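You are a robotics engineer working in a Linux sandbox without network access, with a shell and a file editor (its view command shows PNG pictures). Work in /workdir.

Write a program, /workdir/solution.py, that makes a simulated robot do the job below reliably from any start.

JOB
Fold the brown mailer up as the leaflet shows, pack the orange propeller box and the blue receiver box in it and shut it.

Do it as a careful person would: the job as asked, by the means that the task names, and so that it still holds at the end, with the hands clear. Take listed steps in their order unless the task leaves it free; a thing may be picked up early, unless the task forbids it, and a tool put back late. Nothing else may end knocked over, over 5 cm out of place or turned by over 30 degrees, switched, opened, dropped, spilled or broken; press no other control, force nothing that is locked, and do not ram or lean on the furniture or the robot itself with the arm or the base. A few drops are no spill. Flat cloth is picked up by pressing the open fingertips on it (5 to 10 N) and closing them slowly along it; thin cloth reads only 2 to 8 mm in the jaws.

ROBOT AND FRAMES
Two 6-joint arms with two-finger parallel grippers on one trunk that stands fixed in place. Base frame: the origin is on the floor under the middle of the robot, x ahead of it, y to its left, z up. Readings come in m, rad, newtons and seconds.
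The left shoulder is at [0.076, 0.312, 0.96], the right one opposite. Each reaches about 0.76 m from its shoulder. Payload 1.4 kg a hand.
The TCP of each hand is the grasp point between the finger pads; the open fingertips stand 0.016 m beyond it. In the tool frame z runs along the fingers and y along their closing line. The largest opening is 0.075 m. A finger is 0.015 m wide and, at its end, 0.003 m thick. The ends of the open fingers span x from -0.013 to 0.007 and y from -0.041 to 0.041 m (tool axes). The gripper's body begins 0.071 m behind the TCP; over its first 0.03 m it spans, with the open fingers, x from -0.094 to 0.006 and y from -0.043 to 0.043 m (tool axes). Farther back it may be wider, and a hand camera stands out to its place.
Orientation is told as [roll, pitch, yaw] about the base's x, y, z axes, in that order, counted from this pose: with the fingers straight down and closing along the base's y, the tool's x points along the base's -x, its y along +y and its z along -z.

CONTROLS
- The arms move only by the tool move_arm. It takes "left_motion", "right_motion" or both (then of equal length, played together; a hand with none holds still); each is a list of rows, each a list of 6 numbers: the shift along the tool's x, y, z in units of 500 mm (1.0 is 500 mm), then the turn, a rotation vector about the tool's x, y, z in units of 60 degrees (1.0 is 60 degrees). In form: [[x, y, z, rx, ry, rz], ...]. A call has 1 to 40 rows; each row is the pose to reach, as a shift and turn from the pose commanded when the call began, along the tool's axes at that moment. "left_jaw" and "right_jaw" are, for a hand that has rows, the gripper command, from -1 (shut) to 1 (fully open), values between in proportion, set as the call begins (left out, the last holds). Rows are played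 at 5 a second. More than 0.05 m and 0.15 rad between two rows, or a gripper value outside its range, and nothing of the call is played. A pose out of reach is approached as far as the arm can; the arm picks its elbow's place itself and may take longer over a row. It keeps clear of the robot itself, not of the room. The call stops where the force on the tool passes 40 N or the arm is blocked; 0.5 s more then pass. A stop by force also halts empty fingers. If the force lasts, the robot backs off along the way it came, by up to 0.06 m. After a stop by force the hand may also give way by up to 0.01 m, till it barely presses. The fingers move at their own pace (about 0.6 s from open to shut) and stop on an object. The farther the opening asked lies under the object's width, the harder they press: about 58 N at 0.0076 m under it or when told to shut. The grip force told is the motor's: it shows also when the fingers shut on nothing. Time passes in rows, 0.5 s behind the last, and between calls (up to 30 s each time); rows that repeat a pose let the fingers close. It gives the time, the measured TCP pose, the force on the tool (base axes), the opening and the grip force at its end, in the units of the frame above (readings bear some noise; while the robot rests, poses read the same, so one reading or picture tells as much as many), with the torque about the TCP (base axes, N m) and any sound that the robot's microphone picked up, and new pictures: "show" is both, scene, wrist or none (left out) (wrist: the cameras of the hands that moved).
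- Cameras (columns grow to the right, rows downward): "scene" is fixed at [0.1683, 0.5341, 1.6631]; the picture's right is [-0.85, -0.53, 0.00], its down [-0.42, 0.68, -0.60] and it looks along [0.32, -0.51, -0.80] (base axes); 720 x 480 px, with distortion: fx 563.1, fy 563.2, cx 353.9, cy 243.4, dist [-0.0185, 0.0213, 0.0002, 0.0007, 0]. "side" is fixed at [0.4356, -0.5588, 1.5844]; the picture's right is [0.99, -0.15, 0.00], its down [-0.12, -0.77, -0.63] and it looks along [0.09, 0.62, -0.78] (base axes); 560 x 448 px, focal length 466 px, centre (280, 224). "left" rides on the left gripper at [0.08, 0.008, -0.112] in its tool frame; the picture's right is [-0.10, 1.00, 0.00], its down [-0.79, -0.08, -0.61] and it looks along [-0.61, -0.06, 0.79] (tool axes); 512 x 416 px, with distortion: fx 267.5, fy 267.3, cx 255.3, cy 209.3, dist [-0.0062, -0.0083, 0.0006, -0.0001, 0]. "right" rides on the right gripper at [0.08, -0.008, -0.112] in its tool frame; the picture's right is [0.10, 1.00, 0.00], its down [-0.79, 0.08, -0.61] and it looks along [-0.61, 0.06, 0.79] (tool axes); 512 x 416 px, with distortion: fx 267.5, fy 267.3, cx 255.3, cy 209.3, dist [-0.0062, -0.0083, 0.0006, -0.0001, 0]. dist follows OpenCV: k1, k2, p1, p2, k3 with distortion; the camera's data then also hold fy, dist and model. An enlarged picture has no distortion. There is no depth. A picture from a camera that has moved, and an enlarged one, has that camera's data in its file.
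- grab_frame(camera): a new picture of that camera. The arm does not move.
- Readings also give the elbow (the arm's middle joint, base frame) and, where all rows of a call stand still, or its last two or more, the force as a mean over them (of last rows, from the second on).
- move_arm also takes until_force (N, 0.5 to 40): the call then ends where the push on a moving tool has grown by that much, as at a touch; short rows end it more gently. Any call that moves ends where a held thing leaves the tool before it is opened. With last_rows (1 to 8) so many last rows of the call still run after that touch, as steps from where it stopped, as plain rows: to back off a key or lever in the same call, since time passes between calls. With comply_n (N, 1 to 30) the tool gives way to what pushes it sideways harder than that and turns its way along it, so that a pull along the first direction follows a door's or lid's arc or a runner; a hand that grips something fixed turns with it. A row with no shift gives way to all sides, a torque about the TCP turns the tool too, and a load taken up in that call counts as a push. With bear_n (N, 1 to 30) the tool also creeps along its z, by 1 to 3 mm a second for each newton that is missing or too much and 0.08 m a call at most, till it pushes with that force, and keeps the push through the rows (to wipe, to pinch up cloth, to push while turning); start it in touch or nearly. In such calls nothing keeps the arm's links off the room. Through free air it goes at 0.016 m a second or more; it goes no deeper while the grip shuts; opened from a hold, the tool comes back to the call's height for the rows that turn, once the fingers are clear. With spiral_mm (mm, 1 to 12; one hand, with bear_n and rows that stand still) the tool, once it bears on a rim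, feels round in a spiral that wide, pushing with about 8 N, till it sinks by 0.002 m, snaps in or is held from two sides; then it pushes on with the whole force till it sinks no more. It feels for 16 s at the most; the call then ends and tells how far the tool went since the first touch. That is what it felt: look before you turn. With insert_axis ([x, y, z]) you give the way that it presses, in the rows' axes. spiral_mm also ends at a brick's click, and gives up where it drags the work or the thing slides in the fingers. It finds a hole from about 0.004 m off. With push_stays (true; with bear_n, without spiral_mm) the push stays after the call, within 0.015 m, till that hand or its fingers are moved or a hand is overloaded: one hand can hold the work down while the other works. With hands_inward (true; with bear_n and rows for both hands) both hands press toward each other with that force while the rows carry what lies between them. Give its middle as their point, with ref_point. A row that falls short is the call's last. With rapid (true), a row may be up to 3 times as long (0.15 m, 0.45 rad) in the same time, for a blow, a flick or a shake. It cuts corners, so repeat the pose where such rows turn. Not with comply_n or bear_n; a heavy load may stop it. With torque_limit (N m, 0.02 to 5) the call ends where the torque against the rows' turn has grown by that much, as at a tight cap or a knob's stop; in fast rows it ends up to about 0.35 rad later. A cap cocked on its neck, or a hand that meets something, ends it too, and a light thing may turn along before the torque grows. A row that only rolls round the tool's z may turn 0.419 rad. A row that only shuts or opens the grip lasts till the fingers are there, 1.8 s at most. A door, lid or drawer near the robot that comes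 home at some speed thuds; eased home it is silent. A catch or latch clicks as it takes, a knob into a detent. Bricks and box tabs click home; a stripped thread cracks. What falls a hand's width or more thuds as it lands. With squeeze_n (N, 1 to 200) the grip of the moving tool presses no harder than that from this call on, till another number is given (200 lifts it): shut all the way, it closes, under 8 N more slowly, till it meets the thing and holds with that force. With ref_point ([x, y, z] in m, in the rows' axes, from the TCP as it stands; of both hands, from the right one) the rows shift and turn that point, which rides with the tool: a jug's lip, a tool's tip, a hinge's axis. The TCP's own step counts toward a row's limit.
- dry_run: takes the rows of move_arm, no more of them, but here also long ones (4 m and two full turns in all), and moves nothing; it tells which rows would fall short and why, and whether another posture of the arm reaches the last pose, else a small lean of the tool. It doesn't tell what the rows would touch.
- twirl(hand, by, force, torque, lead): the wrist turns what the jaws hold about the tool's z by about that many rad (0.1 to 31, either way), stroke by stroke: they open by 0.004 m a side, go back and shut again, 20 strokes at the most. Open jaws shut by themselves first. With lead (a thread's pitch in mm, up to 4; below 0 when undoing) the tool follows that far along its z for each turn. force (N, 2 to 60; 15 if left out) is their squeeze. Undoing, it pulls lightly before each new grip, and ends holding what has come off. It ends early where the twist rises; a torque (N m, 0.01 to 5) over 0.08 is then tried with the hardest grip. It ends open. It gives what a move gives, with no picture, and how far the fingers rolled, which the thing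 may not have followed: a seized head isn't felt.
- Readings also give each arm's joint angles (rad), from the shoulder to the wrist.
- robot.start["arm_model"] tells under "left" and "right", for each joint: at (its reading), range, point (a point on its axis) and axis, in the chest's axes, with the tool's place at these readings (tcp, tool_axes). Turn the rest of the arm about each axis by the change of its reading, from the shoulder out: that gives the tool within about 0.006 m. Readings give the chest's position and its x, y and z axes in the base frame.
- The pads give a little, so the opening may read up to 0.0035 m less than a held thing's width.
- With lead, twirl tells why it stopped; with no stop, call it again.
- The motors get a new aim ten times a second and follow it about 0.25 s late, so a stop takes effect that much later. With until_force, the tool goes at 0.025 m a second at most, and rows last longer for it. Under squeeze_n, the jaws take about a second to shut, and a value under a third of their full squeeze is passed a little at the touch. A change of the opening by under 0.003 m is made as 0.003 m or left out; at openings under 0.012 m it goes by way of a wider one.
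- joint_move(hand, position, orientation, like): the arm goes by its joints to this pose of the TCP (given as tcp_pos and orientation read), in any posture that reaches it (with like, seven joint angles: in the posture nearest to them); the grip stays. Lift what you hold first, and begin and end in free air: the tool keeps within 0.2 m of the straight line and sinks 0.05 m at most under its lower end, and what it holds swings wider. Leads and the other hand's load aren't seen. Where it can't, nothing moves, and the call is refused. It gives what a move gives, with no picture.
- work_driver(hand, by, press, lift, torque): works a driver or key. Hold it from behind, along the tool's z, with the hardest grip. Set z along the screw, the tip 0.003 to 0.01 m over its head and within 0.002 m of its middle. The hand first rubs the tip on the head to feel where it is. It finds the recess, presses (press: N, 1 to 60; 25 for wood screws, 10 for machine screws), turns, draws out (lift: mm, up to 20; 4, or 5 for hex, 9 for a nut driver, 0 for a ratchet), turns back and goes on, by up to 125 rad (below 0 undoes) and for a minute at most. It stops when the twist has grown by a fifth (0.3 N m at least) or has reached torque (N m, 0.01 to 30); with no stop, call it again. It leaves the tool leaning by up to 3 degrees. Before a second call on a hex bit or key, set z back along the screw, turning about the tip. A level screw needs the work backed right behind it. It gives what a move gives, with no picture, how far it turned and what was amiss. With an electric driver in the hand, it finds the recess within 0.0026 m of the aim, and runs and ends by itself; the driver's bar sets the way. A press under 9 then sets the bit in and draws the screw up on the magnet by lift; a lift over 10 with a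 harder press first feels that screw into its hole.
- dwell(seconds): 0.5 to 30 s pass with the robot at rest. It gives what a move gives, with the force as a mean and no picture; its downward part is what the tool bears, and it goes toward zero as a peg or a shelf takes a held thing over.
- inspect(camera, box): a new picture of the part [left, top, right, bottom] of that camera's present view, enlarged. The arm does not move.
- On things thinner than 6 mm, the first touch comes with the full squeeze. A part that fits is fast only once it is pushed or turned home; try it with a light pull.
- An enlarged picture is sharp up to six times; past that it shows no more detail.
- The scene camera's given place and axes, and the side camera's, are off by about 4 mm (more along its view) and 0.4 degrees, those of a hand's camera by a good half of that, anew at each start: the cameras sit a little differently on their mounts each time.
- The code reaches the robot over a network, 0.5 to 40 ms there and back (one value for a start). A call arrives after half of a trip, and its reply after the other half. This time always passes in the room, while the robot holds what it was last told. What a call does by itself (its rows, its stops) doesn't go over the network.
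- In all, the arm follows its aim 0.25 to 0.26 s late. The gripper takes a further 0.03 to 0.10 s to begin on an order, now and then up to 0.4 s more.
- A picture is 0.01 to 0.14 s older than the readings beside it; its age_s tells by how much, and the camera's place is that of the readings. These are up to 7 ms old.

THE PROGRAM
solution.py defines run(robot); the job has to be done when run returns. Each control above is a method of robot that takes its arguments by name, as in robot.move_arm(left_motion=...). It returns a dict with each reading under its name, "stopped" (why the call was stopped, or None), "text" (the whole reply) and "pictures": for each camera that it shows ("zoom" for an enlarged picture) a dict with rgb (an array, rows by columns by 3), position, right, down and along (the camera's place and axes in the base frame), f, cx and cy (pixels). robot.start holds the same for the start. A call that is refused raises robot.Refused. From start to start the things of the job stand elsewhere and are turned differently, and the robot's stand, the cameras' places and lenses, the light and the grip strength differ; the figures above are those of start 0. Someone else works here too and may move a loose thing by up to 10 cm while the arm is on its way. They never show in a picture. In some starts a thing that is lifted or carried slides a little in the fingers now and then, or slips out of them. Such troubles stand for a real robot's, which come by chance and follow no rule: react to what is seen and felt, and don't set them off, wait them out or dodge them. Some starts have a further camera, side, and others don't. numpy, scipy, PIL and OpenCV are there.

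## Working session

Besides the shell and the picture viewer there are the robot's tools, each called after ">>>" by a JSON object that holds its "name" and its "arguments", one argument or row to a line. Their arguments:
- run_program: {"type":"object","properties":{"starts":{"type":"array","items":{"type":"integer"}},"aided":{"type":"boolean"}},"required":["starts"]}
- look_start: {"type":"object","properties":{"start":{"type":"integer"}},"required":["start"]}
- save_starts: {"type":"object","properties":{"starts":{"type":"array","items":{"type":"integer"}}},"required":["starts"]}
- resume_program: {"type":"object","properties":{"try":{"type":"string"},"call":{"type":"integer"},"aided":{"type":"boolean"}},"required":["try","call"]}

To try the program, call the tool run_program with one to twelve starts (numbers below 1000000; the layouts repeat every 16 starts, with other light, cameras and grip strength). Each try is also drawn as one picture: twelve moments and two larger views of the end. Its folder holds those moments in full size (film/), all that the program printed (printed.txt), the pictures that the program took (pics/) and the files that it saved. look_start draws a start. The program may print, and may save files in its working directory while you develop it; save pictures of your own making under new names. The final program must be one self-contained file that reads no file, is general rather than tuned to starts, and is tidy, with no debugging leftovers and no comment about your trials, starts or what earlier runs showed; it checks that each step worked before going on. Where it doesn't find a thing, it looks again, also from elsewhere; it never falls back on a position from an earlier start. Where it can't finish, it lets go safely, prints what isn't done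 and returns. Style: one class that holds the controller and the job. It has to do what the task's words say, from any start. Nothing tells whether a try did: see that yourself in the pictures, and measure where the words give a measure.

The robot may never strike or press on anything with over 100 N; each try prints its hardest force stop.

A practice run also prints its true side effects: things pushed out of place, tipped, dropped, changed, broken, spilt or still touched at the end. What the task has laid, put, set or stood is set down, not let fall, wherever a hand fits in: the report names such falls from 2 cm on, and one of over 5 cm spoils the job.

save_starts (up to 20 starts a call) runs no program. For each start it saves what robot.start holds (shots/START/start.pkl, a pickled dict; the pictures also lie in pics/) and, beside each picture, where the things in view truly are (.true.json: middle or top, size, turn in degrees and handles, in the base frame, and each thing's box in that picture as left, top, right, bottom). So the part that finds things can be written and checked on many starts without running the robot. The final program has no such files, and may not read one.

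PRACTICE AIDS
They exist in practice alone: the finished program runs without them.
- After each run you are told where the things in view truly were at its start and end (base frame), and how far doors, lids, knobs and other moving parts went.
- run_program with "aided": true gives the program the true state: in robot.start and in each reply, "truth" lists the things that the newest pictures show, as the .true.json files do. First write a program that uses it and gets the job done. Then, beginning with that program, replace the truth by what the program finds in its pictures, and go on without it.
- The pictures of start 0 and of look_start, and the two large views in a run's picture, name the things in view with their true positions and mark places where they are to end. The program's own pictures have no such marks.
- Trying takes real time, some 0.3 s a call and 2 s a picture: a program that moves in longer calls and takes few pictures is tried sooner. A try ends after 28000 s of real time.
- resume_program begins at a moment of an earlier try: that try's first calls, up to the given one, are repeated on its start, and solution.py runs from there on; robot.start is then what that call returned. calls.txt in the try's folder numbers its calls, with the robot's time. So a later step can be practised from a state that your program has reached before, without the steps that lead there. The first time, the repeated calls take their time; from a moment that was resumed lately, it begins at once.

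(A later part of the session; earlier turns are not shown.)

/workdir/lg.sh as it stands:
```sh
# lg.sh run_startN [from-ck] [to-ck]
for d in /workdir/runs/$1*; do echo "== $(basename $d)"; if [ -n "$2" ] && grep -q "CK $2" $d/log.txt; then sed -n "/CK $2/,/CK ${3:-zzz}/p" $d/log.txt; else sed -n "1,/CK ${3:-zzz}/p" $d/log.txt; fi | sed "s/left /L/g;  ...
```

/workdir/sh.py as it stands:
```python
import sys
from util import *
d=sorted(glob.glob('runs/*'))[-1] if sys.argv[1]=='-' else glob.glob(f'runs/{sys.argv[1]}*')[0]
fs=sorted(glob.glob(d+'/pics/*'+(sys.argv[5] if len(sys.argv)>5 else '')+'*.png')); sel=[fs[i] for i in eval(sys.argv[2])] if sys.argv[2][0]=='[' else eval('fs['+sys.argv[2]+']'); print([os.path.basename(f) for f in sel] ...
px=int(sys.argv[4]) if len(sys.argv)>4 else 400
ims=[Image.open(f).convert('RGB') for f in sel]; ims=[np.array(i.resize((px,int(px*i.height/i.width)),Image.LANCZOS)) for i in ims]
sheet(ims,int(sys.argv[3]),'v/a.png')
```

>>> {"name": "run_program", "arguments": {
  "starts": [1,2,3,4],
  "aided": true
}}

```text
start 1: the program ran to its end; ended at 821 s after 487 calls; force stops 0; side effects: spares mailer is still touched; picture: runs/075_start1/film.png
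truly, at the start (base frame, m): brown mailer middle [0.324, -0.042, 0.741], turned -89.0 degrees; orange propeller box middle [0.477, 0.256, 0.748], turned -166.0 degrees; brown mailer inside top [0.328, -0.042, 0.742], turned -89.0 degrees; blue receiver box middle [0.359, -0.35, 0.748], turned -15.0 degrees; brown mailer right outer wall middle [0.327, -0.157, 0.741], turned to -0.0 degrees (shut 90.0, open 0.0); brown mailer right front ear middle [0.249, -0.149, 0.741], turned to -0.0 degrees (shut 90.0, open 0.0); brown mailer right wall top middle [0.327, -0.187, 0.741], turned to -0.0 degrees (shut 90.0, open 0.0); brown mailer right inner wall middle [0.328, -0.217, 0.741], turned to -0.0 degrees (shut 90.0, open 0.0); brown mailer left front ear middle [0.244, 0.062, 0.741], turned to -0.0 degrees (shut 90.0, open 0.0); brown mailer left outer wall middle [0.321, 0.072, 0.741], turned to -0.0 degrees (shut 90.0, open 0.0); brown mailer left wall top middle [0.321, 0.103, 0.741], turned to -0.0 degrees (shut 90.0, open 0.0); brown mailer right back ear middle [0.404, -0.146, 0.741], turned to 0.0 degrees (shut 90.0, open 0.0); brown mailer front wall middle [0.245, -0.044, 0.741], turned to 0.0 degrees (shut 90.0, open 0.0); brown mailer left inner wall middle [0.32, 0.133, 0.741], turned to -0.0 degrees (shut 90.0, open 0.0); brown mailer left back ear middle [0.399, 0.065, 0.741], turned to 0.0 degrees (shut 90.0, open 0.0); brown mailer back wall middle [0.404, -0.04, 0.741], turned to -0.0 degrees (shut 90.0, open 0.0)
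truly, at the end (base frame, m): brown mailer middle [0.43, -0.003, 0.741], turned -91.0 degrees; orange propeller box middle [0.477, 0.256, 0.748], turned -166.0 degrees; brown mailer inside top [0.434, -0.003, 0.742], turned -91.0 degrees; blue receiver box middle [0.359, -0.35, 0.748], turned -15.0 degrees; brown mailer front wall middle [0.374, -0.001, 0.769], turned to 80.7 degrees (shut 90.0, open 0.0); brown mailer back wall middle [0.491, -0.004, 0.768], turned to 70.0 degrees (shut 90.0, open 0.0); brown mailer right front ear middle [0.395, -0.087, 0.771], turned to 85.7 degrees (shut 90.0, open 0.0); brown mailer right back ear middle [0.467, -0.088, 0.774], turned to 87.5 degrees (shut 90.0, open 0.0); brown mailer right outer wall middle [0.428, -0.111, 0.758], turned to 37.6 degrees (shut 90.0, open 0.0); brown mailer left front ear middle [0.398, 0.083, 0.771], turned to 86.0 degrees (shut 90.0, open 0.0); brown mailer right wall top middle [0.427, -0.134, 0.778], turned to 36.5 degrees (shut 90.0, open 0.0); brown mailer left back ear middle [0.471, 0.083, 0.774], turned to 82.3 degrees (shut 90.0, open 0.0); brown mailer right inner wall middle [0.427, -0.138, 0.808], turned to 9.9 degrees (shut 90.0, open 0.0); brown mailer lid middle [0.532, -0.005, 0.833], turned to -19.5 degrees (shut 90.0, open 0.0); brown mailer left outer wall middle [0.432, 0.112, 0.741], turned to 0.2 degrees (shut 90.0, open 0.0); brown mailer right lid wing middle [0.531, -0.103, 0.834], turned to 0.1 degrees (shut 90.0, open 0.0)
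truly, parts that move: brown mailer right outer wall turns from 90 (shut) to 0 (open) degrees: -0 at the start, -0.2 to 92.8 on the way, 37.6 at the end; brown mailer right front ear turns from 90 (shut) to 0 (open) degrees: -0 at the start, -17.8 to 146.2 on the way, 85.7 at the end; brown mailer right wall top turns from 90 (shut) to 0 (open) degrees: -0 at the start, -1.1 to 72.9 on the way, 36.5 at the end; brown mailer right inner wall turns from 90 (shut) to 0 (open) degrees: -0 at the start, -0.1 to 26 on the way, 9.9 at the end; brown mailer left front ear turns from 90 (shut) to 0 (open) degrees: -0 at the start, -17.8 to 146.8 on the way, 86 at the end; brown mailer left outer wall turns from 90 (shut) to 0 (open) degrees: -0 at the start, -0.2 to 0.2 on the way, 0.2 at the end; brown mailer left wall top turns from 90 (shut) to 0 (open) degrees: -0 at the start, -3.2 to 10.6 on the way, -1.5 at the end; brown mailer right back ear turns from 90 (shut) to 0 (open) degrees: 0 at the start, -18.7 to 149.1 on the way, 87.5 at the end
UNFINISHED raise_sides the left inner flap lies flat

start 2: the program ran to its end; ended at 650 s after 384 calls; force stops 0; side effects: spares mailer is still touched; picture: runs/075_start2/film.png
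truly, at the start (base frame, m): brown mailer middle [0.392, -0.06, 0.741], turned -84.0 degrees; orange propeller box middle [0.579, 0.179, 0.748], turned 143.0 degrees; brown mailer inside top [0.396, -0.06, 0.742], turned -84.0 degrees; blue receiver box middle [0.53, -0.328, 0.748], turned -76.0 degrees; arm middle [0.406, 0.555, 0.763], turned -140.0 degrees; gold thumb nut middle [0.459, 0.546, 0.768], turned -90.0 degrees; top deck middle [0.459, 0.6, 0.766], turned -90.0 degrees; carbon bottom plate middle [0.459, 0.6, 0.754], turned -90.0 degrees; scrap tray middle [0.469, 0.345, 0.755], turned -90.0 degrees; arm middle [0.512, 0.555, 0.763], turned -40.0 degrees; arm middle [0.406, 0.645, 0.763], turned 140.0 degrees; gold thumb nut middle [0.459, 0.654, 0.768], turned -90.0 degrees; quadcopter motor middle [0.334, -0.57, 0.754], turned 30.0 degrees; quadcopter motor middle [0.334, -0.635, 0.754], turned -50.0 degrees; yellow flight battery middle [0.409, -0.565, 0.75], turned -78.0 degrees; arm middle [0.512, 0.645, 0.763], turned 40.0 degrees
truly, at the end (base frame, m): brown mailer middle [0.423, -0.11, 0.741], turned -90.0 degrees; orange propeller box middle [0.579, 0.179, 0.748], turned 143.0 degrees; brown mailer inside top [0.427, -0.11, 0.742], turned -90.0 degrees; blue receiver box middle [0.372, -0.376, 0.748], turned 179.0 degrees; brown mailer front wall middle [0.366, -0.11, 0.769], turned to 79.5 degrees (shut 90.0, open 0.0); brown mailer back wall middle [0.483, -0.11, 0.768], turned to 70.7 degrees (shut 90.0, open 0.0); brown mailer left front ear middle [0.388, -0.025, 0.771], turned to 85.8 degrees (shut 90.0, open 0.0); brown mailer left back ear middle [0.462, -0.023, 0.774], turned to 81.3 degrees (shut 90.0, open 0.0); brown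 mailer left outer wall middle [0.423, 0.004, 0.741], turned to 0.1 degrees (shut 90.0, open 0.0); brown mailer right front ear middle [0.388, -0.194, 0.771], turned to 88.2 degrees (shut 90.0, open 0.0); brown mailer right back ear middle [0.461, -0.195, 0.774], turned to 85.9 degrees (shut 90.0, open 0.0); brown mailer left wall top middle [0.423, 0.035, 0.741], turned to 0.8 degrees (shut 90.0, open 0.0); brown mailer lid middle [0.524, -0.11, 0.834], turned to -19.3 degrees (shut 90.0, open 0.0); brown mailer right outer wall middle [0.423, -0.225, 0.741], turned to 0.0 degrees (shut 90.0, open 0.0); brown mailer left lid wing middle [0.524, -0.012, 0.835], turned to 0.1 degrees (shut 90.0, open 0.0); brown mailer left inner wall middle [0.423, 0.065, 0.744], turned to 5.7 degrees (shut 90.0, open 0.0)
truly, parts that move: brown mailer right inner wall turns from 90 (shut) to 0 (open) degrees: -0 at the start, -0.2 to 21.9 on the way, 6.7 at the end; brown mailer right front ear turns from 90 (shut) to 0 (open) degrees: -0 at the start, -12.7 to 149.9 on the way, 88.2 at the end; brown mailer right wall top turns from 90 (shut) to 0 (open) degrees: -0 at the start, -0 to 12.2 on the way, 0.8 at the end; brown mailer right outer wall turns from 90 (shut) to 0 (open) degrees: -0 at the start, -0.2 to 0.3 on the way, 0 at the end; brown mailer left inner wall turns from 90 (shut) to 0 (open) degrees: -0 at the start, -0 to 19.7 on the way, 5.7 at the end; brown mailer right back ear turns from 90 (shut) to 0 (open) degrees: 0 at the start, -19.2 to 146.3 on the way, 85.9 at the end; brown mailer left wall top turns from 90 (shut) to 0 (open) degrees: -0 at the start, -0.1 to 12.3 on the way, 0.8 at the end; brown mailer left back ear turns from 90 (shut) to 0 (open)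 degrees: 0 at the start, -19.2 to 138.9 on the way, 81.3 at the end
UNFINISHED raise_sides found nothing to bear on

start 3: the program ran to its end; ended at 1209 s after 743 calls; force stops 0; side effects: none; picture: runs/075_start3/film.png
truly, at the start (base frame, m): brown mailer middle [0.299, 0.006, 0.741], turned -110.0 degrees; orange propeller box middle [0.519, 0.227, 0.748], turned 118.0 degrees; brown mailer inside top [0.302, 0.005, 0.742], turned -110.0 degrees; blue receiver box middle [0.321, -0.282, 0.748], turned 29.0 degrees; scrap tray middle [0.369, 0.495, 0.755], turned -90.0 degrees; gold thumb nut middle [0.359, 0.696, 0.768], turned -90.0 degrees; arm middle [0.305, 0.705, 0.763], turned -140.0 degrees; brown mailer right back ear middle [0.336, -0.119, 0.741], turned to 0.0 degrees (shut 90.0, open 0.0); brown mailer right outer wall middle [0.26, -0.102, 0.741], turned to -0.0 degrees (shut 90.0, open 0.0); brown mailer right wall top middle [0.25, -0.131, 0.741], turned to -0.0 degrees (shut 90.0, open 0.0); arm middle [0.412, 0.705, 0.763], turned -40.0 degrees; brown mailer right inner wall middle [0.24, -0.159, 0.741], turned to -0.0 degrees (shut 90.0, open 0.0); brown mailer right lid wing middle [0.415, -0.14, 0.741], turned to 0.0 degrees (shut 90.0, open 0.0); brown mailer back wall middle [0.374, -0.021, 0.741], turned to -0.0 degrees (shut 90.0, open 0.0); top deck middle [0.359, 0.75, 0.766], turned -90.0 degrees; brown mailer right front ear middle [0.19, -0.067, 0.741], turned to -0.0 degrees (shut 90.0, open 0.0)
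truly, at the end (base frame, m): brown mailer middle [0.436, -0.064, 0.741], turned -127.0 degrees; orange propeller box middle [0.457, -0.078, 0.75], turned 58.0 degrees; brown mailer inside top [0.439, -0.066, 0.742], turned -127.0 degrees; blue receiver box middle [0.416, -0.055, 0.75], turned 58.0 degrees; brown mailer right lid wing middle [0.392, -0.129, 0.828], turned to 86.4 degrees (shut 90.0, open 0.0); brown mailer right wall top middle [0.386, -0.13, 0.798], turned to 92.5 degrees (shut 90.0, open 0.0); brown mailer right outer wall middle [0.384, -0.132, 0.77], turned to 89.5 degrees (shut 90.0, open 0.0); brown mailer right inner wall middle [0.387, -0.128, 0.77], turned to 86.8 degrees (shut 90.0, open 0.0); brown mailer lid middle [0.454, -0.077, 0.839], turned to 33.7 degrees (shut 90.0, open 0.0); brown mailer tuck flap middle [0.412, -0.045, 0.881], turned to 53.9 degrees (shut 90.0, open 0.0); brown mailer back wall middle [0.477, -0.094, 0.77], turned to 90.5 degrees (shut 90.0, open 0.0); brown mailer left lid wing middle [0.486, -0.005, 0.828], turned to 92.7 degrees (shut 90.0, open 0.0); brown mailer left front ear middle [0.464, 0.02, 0.768], turned to 89.5 degrees (shut 90.0, open 0.0); brown mailer left wall top middle [0.487, 0.003, 0.798], turned to 97.0 degrees (shut 90.0, open 0.0); brown mailer front wall middle [0.396, -0.033, 0.769], turned to 90.0 degrees (shut 90.0, open 0.0); brown mailer left outer wall middle [0.488, 0.005, 0.77], turned to 89.6 degrees (shut 90.0, open 0.0)
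truly, parts that move: brown mailer right back ear turns from 90 (shut) to 0 (open) degrees: 0 at the start, -16.7 to 144.9 on the way, 89.4 at the end; brown mailer right outer wall turns from 90 (shut) to 0 (open) degrees: -0 at the start, -0.2 to 92.2 on the way, 89.5 at the end; brown mailer right wall top turns from 90 (shut) to 0 (open) degrees: -0 at the start, -2.1 to 103.7 on the way, 92.5 at the end; brown mailer right inner wall turns from 90 (shut) to 0 (open) degrees: -0 at the start, -0 to 107 on the way, 86.8 at the end; brown mailer right lid wing turns from 90 (shut) to 0 (open) degrees: 0 at the start, 0 to 145.7 on the way, 86.4 at the end; brown mailer back wall turns from 90 (shut) to 0 (open) degrees: -0 at the start, -0.1 to 148.3 on the way, 90.5 at the end; brown mailer right front ear turns from 90 (shut) to 0 (open) degrees: -0 at the start, -20.1 to 147.7 on the way, 89.4 at the end; brown mailer left inner wall turns from 90 (shut) to 0 (open) degrees: -0 at the start, -0.6 to 107.8 on the way, 82.6 at the end
OK

start 4: the program ran to its end; ended at 928 s after 559 calls; force stops 0; side effects: none; picture: runs/075_start4/film.png
truly, at the start (base frame, m): brown mailer middle [0.464, -0.021, 0.741], turned -173.0 degrees; orange propeller box middle [0.525, 0.203, 0.748], turned 83.0 degrees; brown mailer inside top [0.465, -0.025, 0.742], turned -173.0 degrees; blue receiver box middle [0.522, -0.341, 0.748], turned 143.0 degrees; quadcopter motor middle [0.334, -0.52, 0.754], turned 30.0 degrees; quadcopter motor middle [0.334, -0.585, 0.754], turned -50.0 degrees; yellow flight battery middle [0.409, -0.515, 0.75], turned -78.0 degrees; orange propeller middle [0.489, -0.515, 0.768], turned -95.0 degrees; arm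 middle [0.406, 0.605, 0.763], turned -140.0 degrees; blue propeller middle [0.544, -0.515, 0.768], turned -92.0 degrees; scrap tray middle [0.469, 0.395, 0.755], turned -90.0 degrees; long peg board middle [0.544, -0.515, 0.755], turned -90.0 degrees; gold thumb nut middle [0.459, 0.596, 0.768], turned -90.0 degrees; white aerial middle [0.599, -0.515, 0.79], turned -90.0 degrees; quadcopter frame middle [0.469, -0.756, 0.76], turned -90.0 degrees; top deck middle [0.459, 0.65, 0.766], turned -90.0 degrees
truly, at the end (base frame, m): brown mailer middle [0.431, -0.064, 0.741], turned -100.0 degrees; orange propeller box middle [0.463, -0.048, 0.75], turned -103.0 degrees; brown mailer inside top [0.435, -0.065, 0.742], turned -100.0 degrees; blue receiver box middle [0.374, -0.339, 0.748], turned 0.0 degrees; brown mailer right lid wing middle [0.484, -0.174, 0.845], turned to 0.2 degrees (shut 90.0, open 0.0); brown mailer right wall top middle [0.417, -0.147, 0.798], turned to 87.9 degrees (shut 90.0, open 0.0); brown mailer right outer wall middle [0.417, -0.149, 0.77], turned to 89.5 degrees (shut 90.0, open 0.0); brown mailer tuck flap middle [0.525, -0.08, 0.915], turned to 9.4 degrees (shut 90.0, open 0.0); brown mailer lid middle [0.501, -0.076, 0.844], turned to -21.1 degrees (shut 90.0, open 0.0); scrap tray middle [0.469, 0.395, 0.755], turned -90.0 degrees; brown mailer back wall middle [0.482, -0.073, 0.77], turned to 89.0 degrees (shut 90.0, open 0.0); brown mailer front wall middle [0.381, -0.056, 0.769], turned to 89.4 degrees (shut 90.0, open 0.0); brown mailer left lid wing middle [0.517, 0.021, 0.845], turned to 0.9 degrees (shut 90.0, open 0.0); brown mailer left wall top middle [0.445, 0.018, 0.798], turned to 88.5 degrees (shut 90.0, open 0.0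); brown mailer left front ear middle [0.417, 0.023, 0.768], turned to 89.4 degrees (shut 90.0, open 0.0); brown mailer left outer wall middle [0.446, 0.02, 0.77], turned to 89.5 degrees (shut 90.0, open 0.0)
truly, parts that move: brown mailer right lid wing turns from 90 (shut) to 0 (open) degrees: 0 at the start, 0 to 0.3 on the way, 0.2 at the end; brown mailer tuck flap turns from 90 (shut) to 0 (open) degrees: -0 at the start, -0 to 30.8 on the way, 9.4 at the end; brown mailer right back ear turns from 90 (shut) to 0 (open) degrees: 0 at the start, -19.1 to 144.1 on the way, 89.4 at the end; brown mailer lid turns from 90 (shut) to 0 (open) degrees: -0 at the start, -59 to 90.4 on the way, -21.1 at the end; brown mailer right inner wall turns from 90 (shut) to 0 (open) degrees: -0 at the start, -0.1 to 106.7 on the way, 91.4 at the end; brown mailer back wall turns from 90 (shut) to 0 (open) degrees: -0 at the start, -0.1 to 149 on the way, 89 at the end; brown mailer front wall turns from 90 (shut) to 0 (open) degrees: 0 at the start, 0 to 145.2 on the way, 89.4 at the end; brown mailer left front ear turns from 90 (shut) to 0 (open) degrees: -0 at the start, -14.9 to 147.3 on the way, 89.4 at the end
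UNFINISHED pack the orange box is not to be seen
```

```bash
cd /workdir; sh lg.sh 075_start1 prepare; sh lg.sh 075_start2 prepare
```

```text
== 075_start1
CK prepare 125 t 230.5
143 loosened l -26,-77,14 e -1,-4,11 F 0,3,17 w 45 | 5 | 1,-14,0,0
149 look eci 0.65 [-2.2 -2.6] 0 
159 in l -22,-93,12 e 2,-13,-6 F 0,-6,-1 w 24 | 10 | 2,2,0,0
161 58 l -23,-77,32 e 2,-15,-8 F -1,-4,0 w 24 | 41 | 2,2,0,0
164 front on l -22,-5,33 e 2,-9,-1 F 1,-5,4 w 24 | 145,-13 | 2,2,0,0
193 loosened r 1,233,14 e 1,7,9 F 1,0,16 w 51 | 26 | 1,4,0,0
199 look ici 0.68 [-1.6 -2.5] 0 
228 gripped r 1,109,76 e 1,1,2 F -3,1,6 w 1 | 0,90,-3 | 2,4,-1,0
230 96 98 r 0,62,130 e 0,10,-2 F 1,3,1 w 1 | 100,-25,2 | 2,5,-1,0
235 back on r -1,-2,107 e -1,0,7 F -1,1,8 w 1 | 146,-57,2 | 1,-4,-1,0
242 look ei 0.57 [-1.7 -2.3] 0 {lid: -5, Rback ear: -14}
254 look eici 0.59 [-3.5 -0.4] 0 {lid: -6}
266 look eici 0.65 [-2.4  1.5] 0 {lid: -4, tuck: 4}
CK raise_walls 266 t 462.0
280 loosened l -176,-13,15 e -6,2,11 F 1,-2,17 w 53 | 23 | 0,-3,-1,0
286 look eci 0.68 [-2.7  2.3] 0 
301 loosened r 174,-14,16 e 6,1,10 F -1,-4,21 w 56 | 26 | 5,-2,1,0
307 look ici 0.62 [-1.6  2.6] 1 {Rback ear: -4}
318 look eci 0.66 [-2.6  1.4] 0 
323 ear off | 70,83 | 1,0,0,0
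332 ear off | 82,86 | 1,-1,0,0
353 ear off | 68,88 | 3,-1,0,0
362 ear off | 81,86 | 3,-1,-1,0
CK fold_ears 366 t 642.4
387 up r 85,-6,55 e 3,1,0 F 3,2,-4 w 2 | 93,1,2,106,97,81,69 | 5,0,0,0
STOP 389 stopped in row 19 (Rhand): the held thing Lthe tool; the commanded pose is now the measured one
392 bent r 136,-7,28 e 1,0,0 F 0,1,0 w 2 | 24,73,8 | 1,0,-1,0
395 raised r 132,-35,111 e -1,-1,0 F 0,0,-2 w 40 | 36,37,10,86,88,81,69 | -4,1,-1,0
411 look ec 0.60 [-2.8  1.9] 0 {lid: -4}
418 up l -76,-2,64 e 6,5,10 F -1,-1,-1 w 0 | 0,-2,5,86,82,81,70 | 2,-1,0,0
421 bent l -129,0,36 e 6,7,7 F -1,0,0 w 0 | 0,-2,5 | 2,-1,0,0
424 raised l -131,-29,117 e 2,5,6 F 0,1,0 w 40 | 0,-2,5,86,82,81,70 | 2,-1,0,0
427 look ec 0.61 [-3.1  1.9] 0 {lid: -4, Ltop: 15, Linner: -16}
FAR 435 L[17.1  0.5 11.7] [-2.  4. 17.]
439 loosened l -173,2,3 e -1,17,15 F -6,-5,25 w 0 | 3 | 2,-1,0,0
444 look ec 0.58 [-3.   2.4] 0 {lid: -4, Ltop: 10, Linner: -7}
453 loosened l -173,-3,4 e -2,12,13 F -4,-3,23 w 0 | 3 | 3,-1,0,0
458 look ec 0.61 [-3.1  1.8] 0 {lid: -4, Ltop: 6}
467 loosened l -174,-2,3 e -2,13,13 F -4,-4,25 w 1 | 3 | 2,-2,0,0
472 look ec 0.59 [-3.1  2.4] 0 {lid: -4}
482 loosened l -173,-3,3 e -1,12,14 F -6,-6,26 w 0 | 3 | 3,-1,0,0
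487 look ec 0.59 [-3.5  1.8] 0 {lid: -4}
UNFINISHED the Linner flap lies flat
{front: 81, back: 70, lid: -20, tuck: 3, Lfront ear: 86, Lback ear: 82, Linner: 5, Rfront ear: 86, Rback ear: 88, Router: 38, Rtop: 36, Rinner: 10}
== 075_start2
CK prepare 112 t 203.1
133 loosened l -25,-74,14 e 0,-1,17 F 1,2,22 w 63 | 30 | -1,-1,0,0
153 in l -22,-90,14 e 2,-10,-4 F 2,-5,1 w 24 | 14 | -1,0,0,0
155 58 l -23,-77,32 e 2,-15,-7 F 1,-4,0 w 24 | 40 | -1,0,0,0
158 front on l -22,-5,33 e 1,-9,-1 F 1,-5,4 w 24 | 143,-10 | -1,0,0,0
189 loosened r 1,227,16 e 1,1,10 F 5,-3,23 w 62 | 34 | -2,3,0,0
225 gripped r 0,109,76 e 0,1,3 F -1,1,5 w 1 | 0,90,3 | -1,2,0,0
227 96 98 r 1,62,131 e 1,10,-2 F 0,2,2 w 1 | 100,-24,3 | -2,4,0,0
232 back on r 1,-3,107 e 1,0,7 F 1,0,10 w 1 | 147,-57,3 | -2,-5,0,0
265 look eici 0.51 [-0.4 -2. ] -1 {tuck: 4}
CK raise_walls 265 t 447.3
283 loosened l -170,-14,15 e -2,1,14 F 2,-4,23 w 63 | 20 | -2,2,0,0
305 loosened r 169,-15,17 e 1,0,8 F -5,-6,25 w 66 | 22 | 2,2,1,0
320 look eci 0.53 [-0.3 -1.7] -1 {tuck: 4}
325 ear off | 71,82 | -1,3,1,0
334 ear off | 80,86 | -1,3,0,0
358 ear off | 70,86 | 1,2,0,0
367 ear off | 80,88 | 1,2,0,0
CK fold_ears 371 t 636.2
UNFINISHED found nothing to bear on
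{front: 80, back: 71, lid: -19, tuck: 10, Lfront ear: 86, Lback ear: 81, Linner: 6, Rfront ear: 88, Rback ear: 86, Rinner: 7}
```

```bash
cd /workdir && sh lg.sh 075_start3 raise_walls
```

```text
== 075_start3
CK raise_walls 271 t 467.4
288 loosened l -169,-13,17 e -1,2,10 F 3,-4,23 w 63 | 20 | -4,0,0,0
310 loosened l -172,-15,15 e -2,0,10 F 4,-5,22 w 57 | 35 | -2,-2,-1,0
333 loosened r 173,-14,15 e 4,1,11 F -3,-2,21 w 55 | 28 | 1,-1,0,0
353 ear off | 70,83 | -3,0,0,0
362 ear off | 80,87 | -2,0,0,0
381 ear off | 68,85 | -1,0,0,0
385 look ici 0.60 [0.9 1. ] 0 {Lfront ear: -4}
390 ear off | 80,87 | -1,0,0,0
394 look ici 0.61 [1.8 0.6] 0 {Lfront ear: -5}
CK fold_ears 394 t 684.8
408 look ici 0.63 [2.1 0.8] 0 {Lfront ear: -5}
415 up r 84,-6,54 e 2,1,-1 F 3,0,-1 w 2 | 92,2,1,101,95,80,69 | 1,1,1,0
418 bent r 134,-5,31 e -1,2,2 F 1,1,5 w 7 | 32,76,2 | 1,2,1,0
421 raised r 133,-35,110 e 0,-1,-1 F 0,0,-1 w 40 | 36,38,10,87,85,80,69 | 1,2,1,0
425 look ici 0.62 [2.1 0.3] 0 {Lfront ear: -5}
445 up l -85,-6,57 e -2,1,2 F -2,0,1 w 2 | 92,2,1,98,94,80,69 | -3,1,0,0
447 bent l -136,-4,31 e -1,3,3 F -1,0,2 w 4 | 30,78,-1 | -3,2,0,0
450 raised l -133,-32,110 e 0,2,-1 F 0,0,-1 w 40 | 35,40,11,87,83,80,69 | -3,2,0,0
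CK raise_sides 454 t 773.3
461 levelled | 87,83,88,69 | -2,0,0,0
472 levelled | 87,83,88,84 | -2,0,0,0
476 look eci 0.55 [ 1.4 -0. ] 0 {Router: -4}
486 shut l -83,2,17 e 0,2,0 F -1,1,-4 w 6 | 90,72,108,90,90,87,84 | -1,0,0,0
489 z7 l -83,1,15 e 0,1,6 F -1,-1,10 w 6 | 90,73,108 | -1,0,0,0
491 z11 l -84,1,14 e -1,1,9 F -2,-5,15 w 6 | 90,78,102 | -1,0,0,0
SOUND 492 0.0006, -0.0001, 1.0]] heard: click
493 z15 l -84,2,12 e -1,2,10 F -2,-6,21 w 6 | 90,91,89 | -1,0,0,0
496 off l -83,4,84 e 1,2,0 F 0,0,-2 w 30 | 90,90,89,89,89,88,88 | -2,0,0,0
500 look eci 0.47 [1.7 0.7] 0 {Lfront ear: -5, Lback ear: -6, Rtop: 4}
513 look ici 0.60 [1.9 0.6] 0 {Lfront ear: -6, Lback ear: -6}
525 shut r 83,2,21 e 0,2,4 F 1,1,6 w 6 | 90,73,107,90,90,88,88 | -1,0,0,0
530 z7 r 83,2,19 e 0,2,6 F 1,0,13 w 6 | 90,78,103 | -1,0,0,0
533 z11 r 83,2,18 e 0,2,8 F 0,-3,14 w 6 | 90,86,95 | -1,0,0,0
SOUND 535 -0.0007, 0.0001, 1.0]] heard: click
536 z15 r 84,3,16 e 1,3,10 F 3,-4,20 w 6 | 90,93,87 | -1,0,0,0
540 off r 84,2,87 e 0,-1,-1 F 1,1,-1 w 30 | 90,93,86,89,89,89,89 | 0,1,0,0
544 look ici 0.57 [1.3 0.2] 0 {Lfront ear: -6, Lback ear: -6, Rfront ear: -6, Rback ear: -4}
549 look eici 0.44 [1.7 0.6] 0 {Lfront ear: -7, Lback ear: -6, Ltop: 4, Rfront ear: -7}
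CK roll_sides 549 t 896.7
554 box orange 0.54 0.48 [ 0.3 -3.7] 0
557 box orange 0.77 0.31 [ 0.7 -2. ] 1
559 at box l -279,57,6 e 1,1,2 F 0,-1,0 w 75
562 over l 1,10,79 e 1,1,2 F -1,-1,-1 w 37
564 down l 1,9,7 e 1,0,2 F -1,0,2 w 37
569 pushed l 1,12,9 e 1,1,1 F -1,-3,0 w 0
575 look eici 0.47 [1.9 0.4] 0 {Lfront ear: -6, Lback ear: -5, Ltop: 4, Rfront ear: -7, Rback ear: 7}
580 box orange 0.56 0.29 [ 0.2 -5.8] 0
585 box orange 0.45 0.40 [ 1.1 -1.6] -1
590 box blue 0.53 0.47 [ 0.6 -1.9] 0
593 box blue 0.66 0.34 [ 1.1 -2.6] 0
595 at box r 331,-92,5 e 2,0,1 F -1,-1,6 w 75
598 over r -1,-15,77 e -1,0,-1 F 2,-2,0 w 64
600 down r 0,-18,4 e 0,-3,0 F 0,0,1 w 64
607 look eici 0.49 [1.4 0.3] 0 {Lfront ear: -5, Lback ear: -5, Ltop: 5, Rback ear: 7}
612 box blue 0.70 0.22 [ 8.4 -5.5] -8
617 box blue 0.62 0.31 [18.1 -3.6] -1
CK pack 617 t 994.2
629 look eici 0.49 [ 1.7 -0.1] 0 {Lfront ear: -6, Lback ear: -6, Ltop: 4, Rfront ear: -4, Rback ear: 7}
643 borne l -16,53,187 e 2,12,14 F -2,1,6 w 1 | -6,39 | 0,13,0,0
646 look ici 0.46 [1.5 0.9] 0 {Lfront ear: -6, Lback ear: -6, Ltop: 4, Rback ear: 6, Rtop: 6}
649 wing on l -18,39,187 e 2,12,14 F -1,0,5 w 1 r 48,30,116 e 0,-3,-1 F 1,-2,0 w 0 | 146,-7,40 | -2,-1,0,0
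652 wing off | 86,-7,40 | -1,0,0,0
656 look ici 0.46 [1.3 0.5] 0 {Lfront ear: -5, Lback ear: -6, Ltop: 5, Rfront ear: 5, Rback ear: 6, Rtop: 5}
663 look eici 0.41 [1.4 0.3] 0 {tuck: 15, Lfront ear: -5, Lback ear: -5, Ltop: 5, Rfront ear: 4, Rback ear: 6}
676 borne r 17,47,183 e -1,10,10 F 1,-1,6 w 1 | -2,35 | -1,10,0,0
679 look eci 0.44 [1.5 0.2] 0 {Lfront ear: -6, Lback ear: -6, Ltop: 6, Rfront ear: 6, Rback ear: 7, Rinner: -4}
682 wing on l -48,27,115 e 0,-2,0 F -1,-2,0 w 0 r 17,37,183 e -1,10,10 F 0,0,5 w 1 | 149,-2,35 | -1,0,0,0
685 wing off | 88,-2,35 | -2,0,0,0
689 look eci 0.44 [1.9 0.8] 0 {Lfront ear: -6, Lback ear: -6, Ltop: 6, Rfront ear: 7, Rback ear: 7, Rtop: 4, Rinner: -4}
691 bent r 17,64,161 e -1,1,6 F 1,-1,3 w 1 | -8,93 | -3,1,-1,11
700 look eici 0.46 [1.8 0.6] 0 {Lfront ear: -5, Lback ear: -5, Ltop: 7, Rfront ear: 7, Rback ear: 7, Rtop: 4, Rinner: -4}
704 bow2 r -1,34,161 e -1,-1,1 F -1,2,2 w 52 | 11,93 | -2,-1,0,0
FAR 705 L[ 4.4 -6.3 23.2] [-3.  4. 11.]
FAR 706 L[ 24.9 -12.1  34.2] [ 7.  2. 15.]
707 stop l 0,82,50 e 12,25,34 F -2,7,15 w 0 r 1,33,160 e 1,-1,0 F 0,0,2 w 52 | 24,65 | 33,13,-39,0
709 64 r 0,32,154 e 0,-1,1 F -1,0,2 w 52 | 25,73 | 33,13,-39,0
711 52 r -3,20,144 e -3,2,2 F -1,1,1 w 52 | 33,73 | 33,13,-39,0
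713 40 r -2,5,130 e -5,2,2 F -2,1,0 w 52 | 39,78 | 33,13,-39,0
715 30 r 1,-6,116 e -3,0,1 F -1,0,1 w 52 | 47,78 | 33,13,-39,0
717 24 r 0,-9,109 e -3,0,3 F -1,-1,1 w 52 | 51,77 | 34,13,-39,0
719 23 r 0,-10,106 e -3,-1,2 F -1,-1,2 w 52 | 53,77 | 34,13,-39,0
721 14 r -1,-13,93 e -4,0,2 F 0,-1,2 w 52 | 61,76 | 34,13,-39,0
723 5 r -2,-14,83 e -6,3,7 F 0,-2,5 w 52 | 66,75 | 34,13,-39,0
725 5 r -2,-10,82 e -7,7,10 F 3,-6,12 w 52 | 68,68 | 34,13,-39,0
FAR 727 R[16.6  4.9 10.5] [-1. -4. 15.]
728 open r -5,-20,82 e -5,17,11 F 4,-1,15 w 75 | 69,54 | 34,12,-39,0
FAR 729 R[17.2  4.8 16.5] [-5. -5. 24.]
730 pressed r -5,-22,76 e -5,17,16 F 5,-5,24 w 75 | 70,54 | 34,12,-39,0
734 off r 0,-35,108 e 0,4,-1 F 1,0,0 w 75 | 55,54 | 28,4,-40,0
739 look eici 0.12 [-4.3 -7. ] 22 {front: -6, back: -5, lid: 18, tuck: 30, Lfront ear: -7, Louter: 5, Linner: 5, Lwing: -7, Rfront ear: 9, Rback ear: 
743 look eici 0.45 [-0.3  1.2] 0 {lid: 58, tuck: 31, Lfront ear: -5, Lback ear: -6, Linner: 6, Lwing: -4, Rfront ear: 7, Rback ear: 6, Router: 4, Rtop
CK shut 743 t 1205.3
{front: 90, back: 90, lid: 34, tuck: 54, Lfront ear: 90, Lback ear: 89, Louter: 90, Ltop: 97, Linner: 83, Lwing: 93, Rfront ear: 89, Rback ear: 89, Ro
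```

```bash
cd /workdir && sh lg.sh 075_start4 raise_walls | grep -v "look" | cut -c1-110; sh lg.sh 075_start4 raise_walls | grep look | cut -c1-18 | tr '\n' ' '; ls runs/075_start3/pics/*zoom.png | tail -32 | xargs -n1 basename | tr '\n' ' '; python sh.py 075_start3 "-22:-14" 4 340 zoom
```

```text
== 075_start4
CK raise_walls 263 t 460.3
280 loosened l -172,-15,16 e -5,0,12 F 1,-3,18 w 56 | 28 | 5,2,0,0
301 loosened r 174,-15,17 e 5,0,8 F -2,-4,20 w 55 | 29 | 6,2,0,0
322 ear off | 70,85 | 3,4,0,0
331 ear off | 81,87 | 3,4,0,0
352 ear off | 69,85 | 5,3,0,0
361 ear off | 80,86 | 5,3,0,0
CK fold_ears 365 t 646.1
387 up r 85,-6,54 e 2,1,0 F 3,-1,-2 w 2 | 92,2,2,98,94,80,70 | 5,4,0,0
389 bent r 139,-6,30 e 4,1,2 F 2,-2,2 w 2 | 26,73,7 | 7,4,0,0
392 raised r 134,-36,111 e 1,-2,0 F 0,1,-1 w 40 | 35,37,11,86,85,80,70 | 7,4,0,0
414 up l -86,-6,54 e -4,1,-1 F -3,0,-4 w 2 | 93,1,1,108,99,80,70 | 1,5,0,0
417 bent l -135,-5,33 e 0,2,5 F -1,-1,7 w 8 | 36,73,3 | 1,5,0,0
420 raised l -133,-34,111 e 0,0,0 F 0,-1,-1 w 40 | 37,36,10,87,85,79,70 | 0,6,0,0
CK raise_sides 424 t 733.4
431 levelled | 87,85,87,70 | 4,2,0,0
442 levelled | 87,85,87,85 | 4,3,0,0
456 shut l -84,2,17 e -1,2,0 F 0,2,1 w 6 | 90,73,107,90,90,86,85 | 4,2,0,0
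459 z7 l -85,2,16 e -2,2,5 F -1,0,12 w 6 | 90,73,107 | 4,2,0,0
461 z11 l -85,2,15 e -2,2,9 F -2,-2,15 w 6 | 90,76,105 | 4,2,0,0
SOUND 462 , [-0.0005, 0.0, 1.0]] heard: click
463 z15 l -85,2,13 e -2,2,10 F -3,-4,19 w 6 | 90,91,89 | 4,2,0,0
466 off l -85,1,84 e 0,-1,-1 F 0,1,0 w 30 | 90,90,89,89,89,88,88 | 4,3,0,0
495 shut r 83,2,20 e 0,2,3 F 0,3,6 w 6 | 90,74,107,90,90,88,88 | 4,3,0,0
498 z7 r 83,2,19 e 0,2,6 F 1,-2,14 w 6 | 90,74,106 | 5,3,0,0
SOUND 499 -0.0007, 0.0002, 1.0]] heard: click
500 z11 r 84,2,17 e 1,2,8 F 2,-4,18 w 6 | 90,88,92 | 5,3,0,0
503 off r 85,1,87 e 1,-1,-1 F 0,0,0 w 30 | 90,88,91,89,89,89,89 | 5,4,0,0
CK roll_sides 512 t 857.8
517 box orange 0.56 0.43 [-2.1  6.1] 0
520 box orange 0.77 0.33 [-2.3  5. ] 0
522 at box l -264,64,5 e 1,1,1 F 0,1,0 w 75
526 over l 1,8,77 e 1,-1,0 F 2,1,0 w 36
528 down l 5,10,13 e 5,1,8 F -1,-1,9 w 36
533 pushed l 0,11,10 e 0,0,2 F -1,0,-1 w 0
544 box orange 0.41 0.11 [  21.7 -463.3] 4
549 box orange 0.50 0.04 [  30.5 -460.7] 3
559 box orange 0.44 0.05 [  32.4 -464.2] 3
UNFINISHED the orange box is not to be seen
{front: 89, back: 89, lid: -21, tuck: 9, Lfront ear: 89, Lback ear: 89, Louter: 90, Ltop: 88, Linner: 91, Rfro
286 look eci 0.65  307 look ici 0.62  317 look eci 0.64  326 look eci 0.60  335 look eci 0.59  347 look ici 0.66  356 look ici 0.61  365 look ici 0.61  381 look ici 0.61  396 look ici 0.58  407 look eci 0.60  424 look eci 0.58  435 look eci 0.59  446 look eci 0.58  470 look eci 0.56  485 look ici 0.56  507 look ici 0.52  512 look eici 0.50 539 look eici 0.47 703_zoom.png 704_zoom.png 710_zoom.png 711_zoom.png 724_zoom.png 726_zoom.png 727_zoom.png 731_zoom.png 734_zoom.png 737_zoom.png 738_zoom.png 740_zoom.png 748_zoom.png 749_zoom.png 754_zoom.png 757_zoom.png 759_zoom.png 761_zoom.png 763_zoom.png 765_zoom.png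 767_zoom.png 769_zoom.png 771_zoom.png 773_zoom.png 775_zoom.png 778_zoom.png 780_zoom.png 784_zoom.png 788_zoom.png 789_zoom.png 792_zoom.png 793_zoom.png ['738_zoom.png', '740_zoom.png', '748_zoom.png', '749_zoom.png', '754_zoom.png', '757_zoom.png', '759_zoom.png', '761_zoom.png']
```

View /workdir/v/a.png

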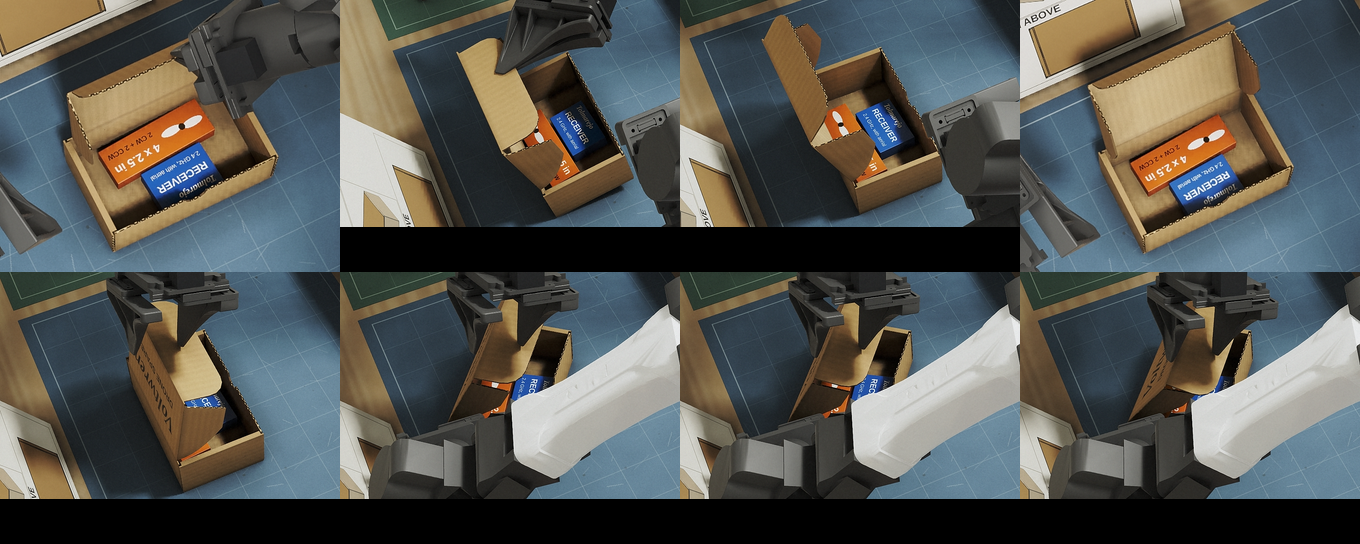

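```bash
cd /workdir && ls runs/075_start4/pics/*.png | tail -28 | xargs -n1 basename | tr '\n' ' '; python sh.py 075_start4 "[-24,-23,-22,-21,-20,-19,-18,-17]" 4 340
```

```text
561_scene.png 562_right.png 563_left.png 564_side.png 567_left.png 573_zoom.png 575_zoom.png 580_zoom.png 583_left.png 584_right.png 585_zoom.png 586_zoom.png 589_scene.png 590_right.png 591_left.png 592_side.png 594_scene.png 595_right.png 596_left.png 597_side.png 599_scene.png 600_right.png 601_left.png 602_side.png 604_scene.png 605_right.png 606_left.png 607_side.png ['567_left.png', '573_zoom.png', '575_zoom.png', '580_zoom.png', '583_left.png', '584_right.png', '585_zoom.png', '586_zoom.png']
```

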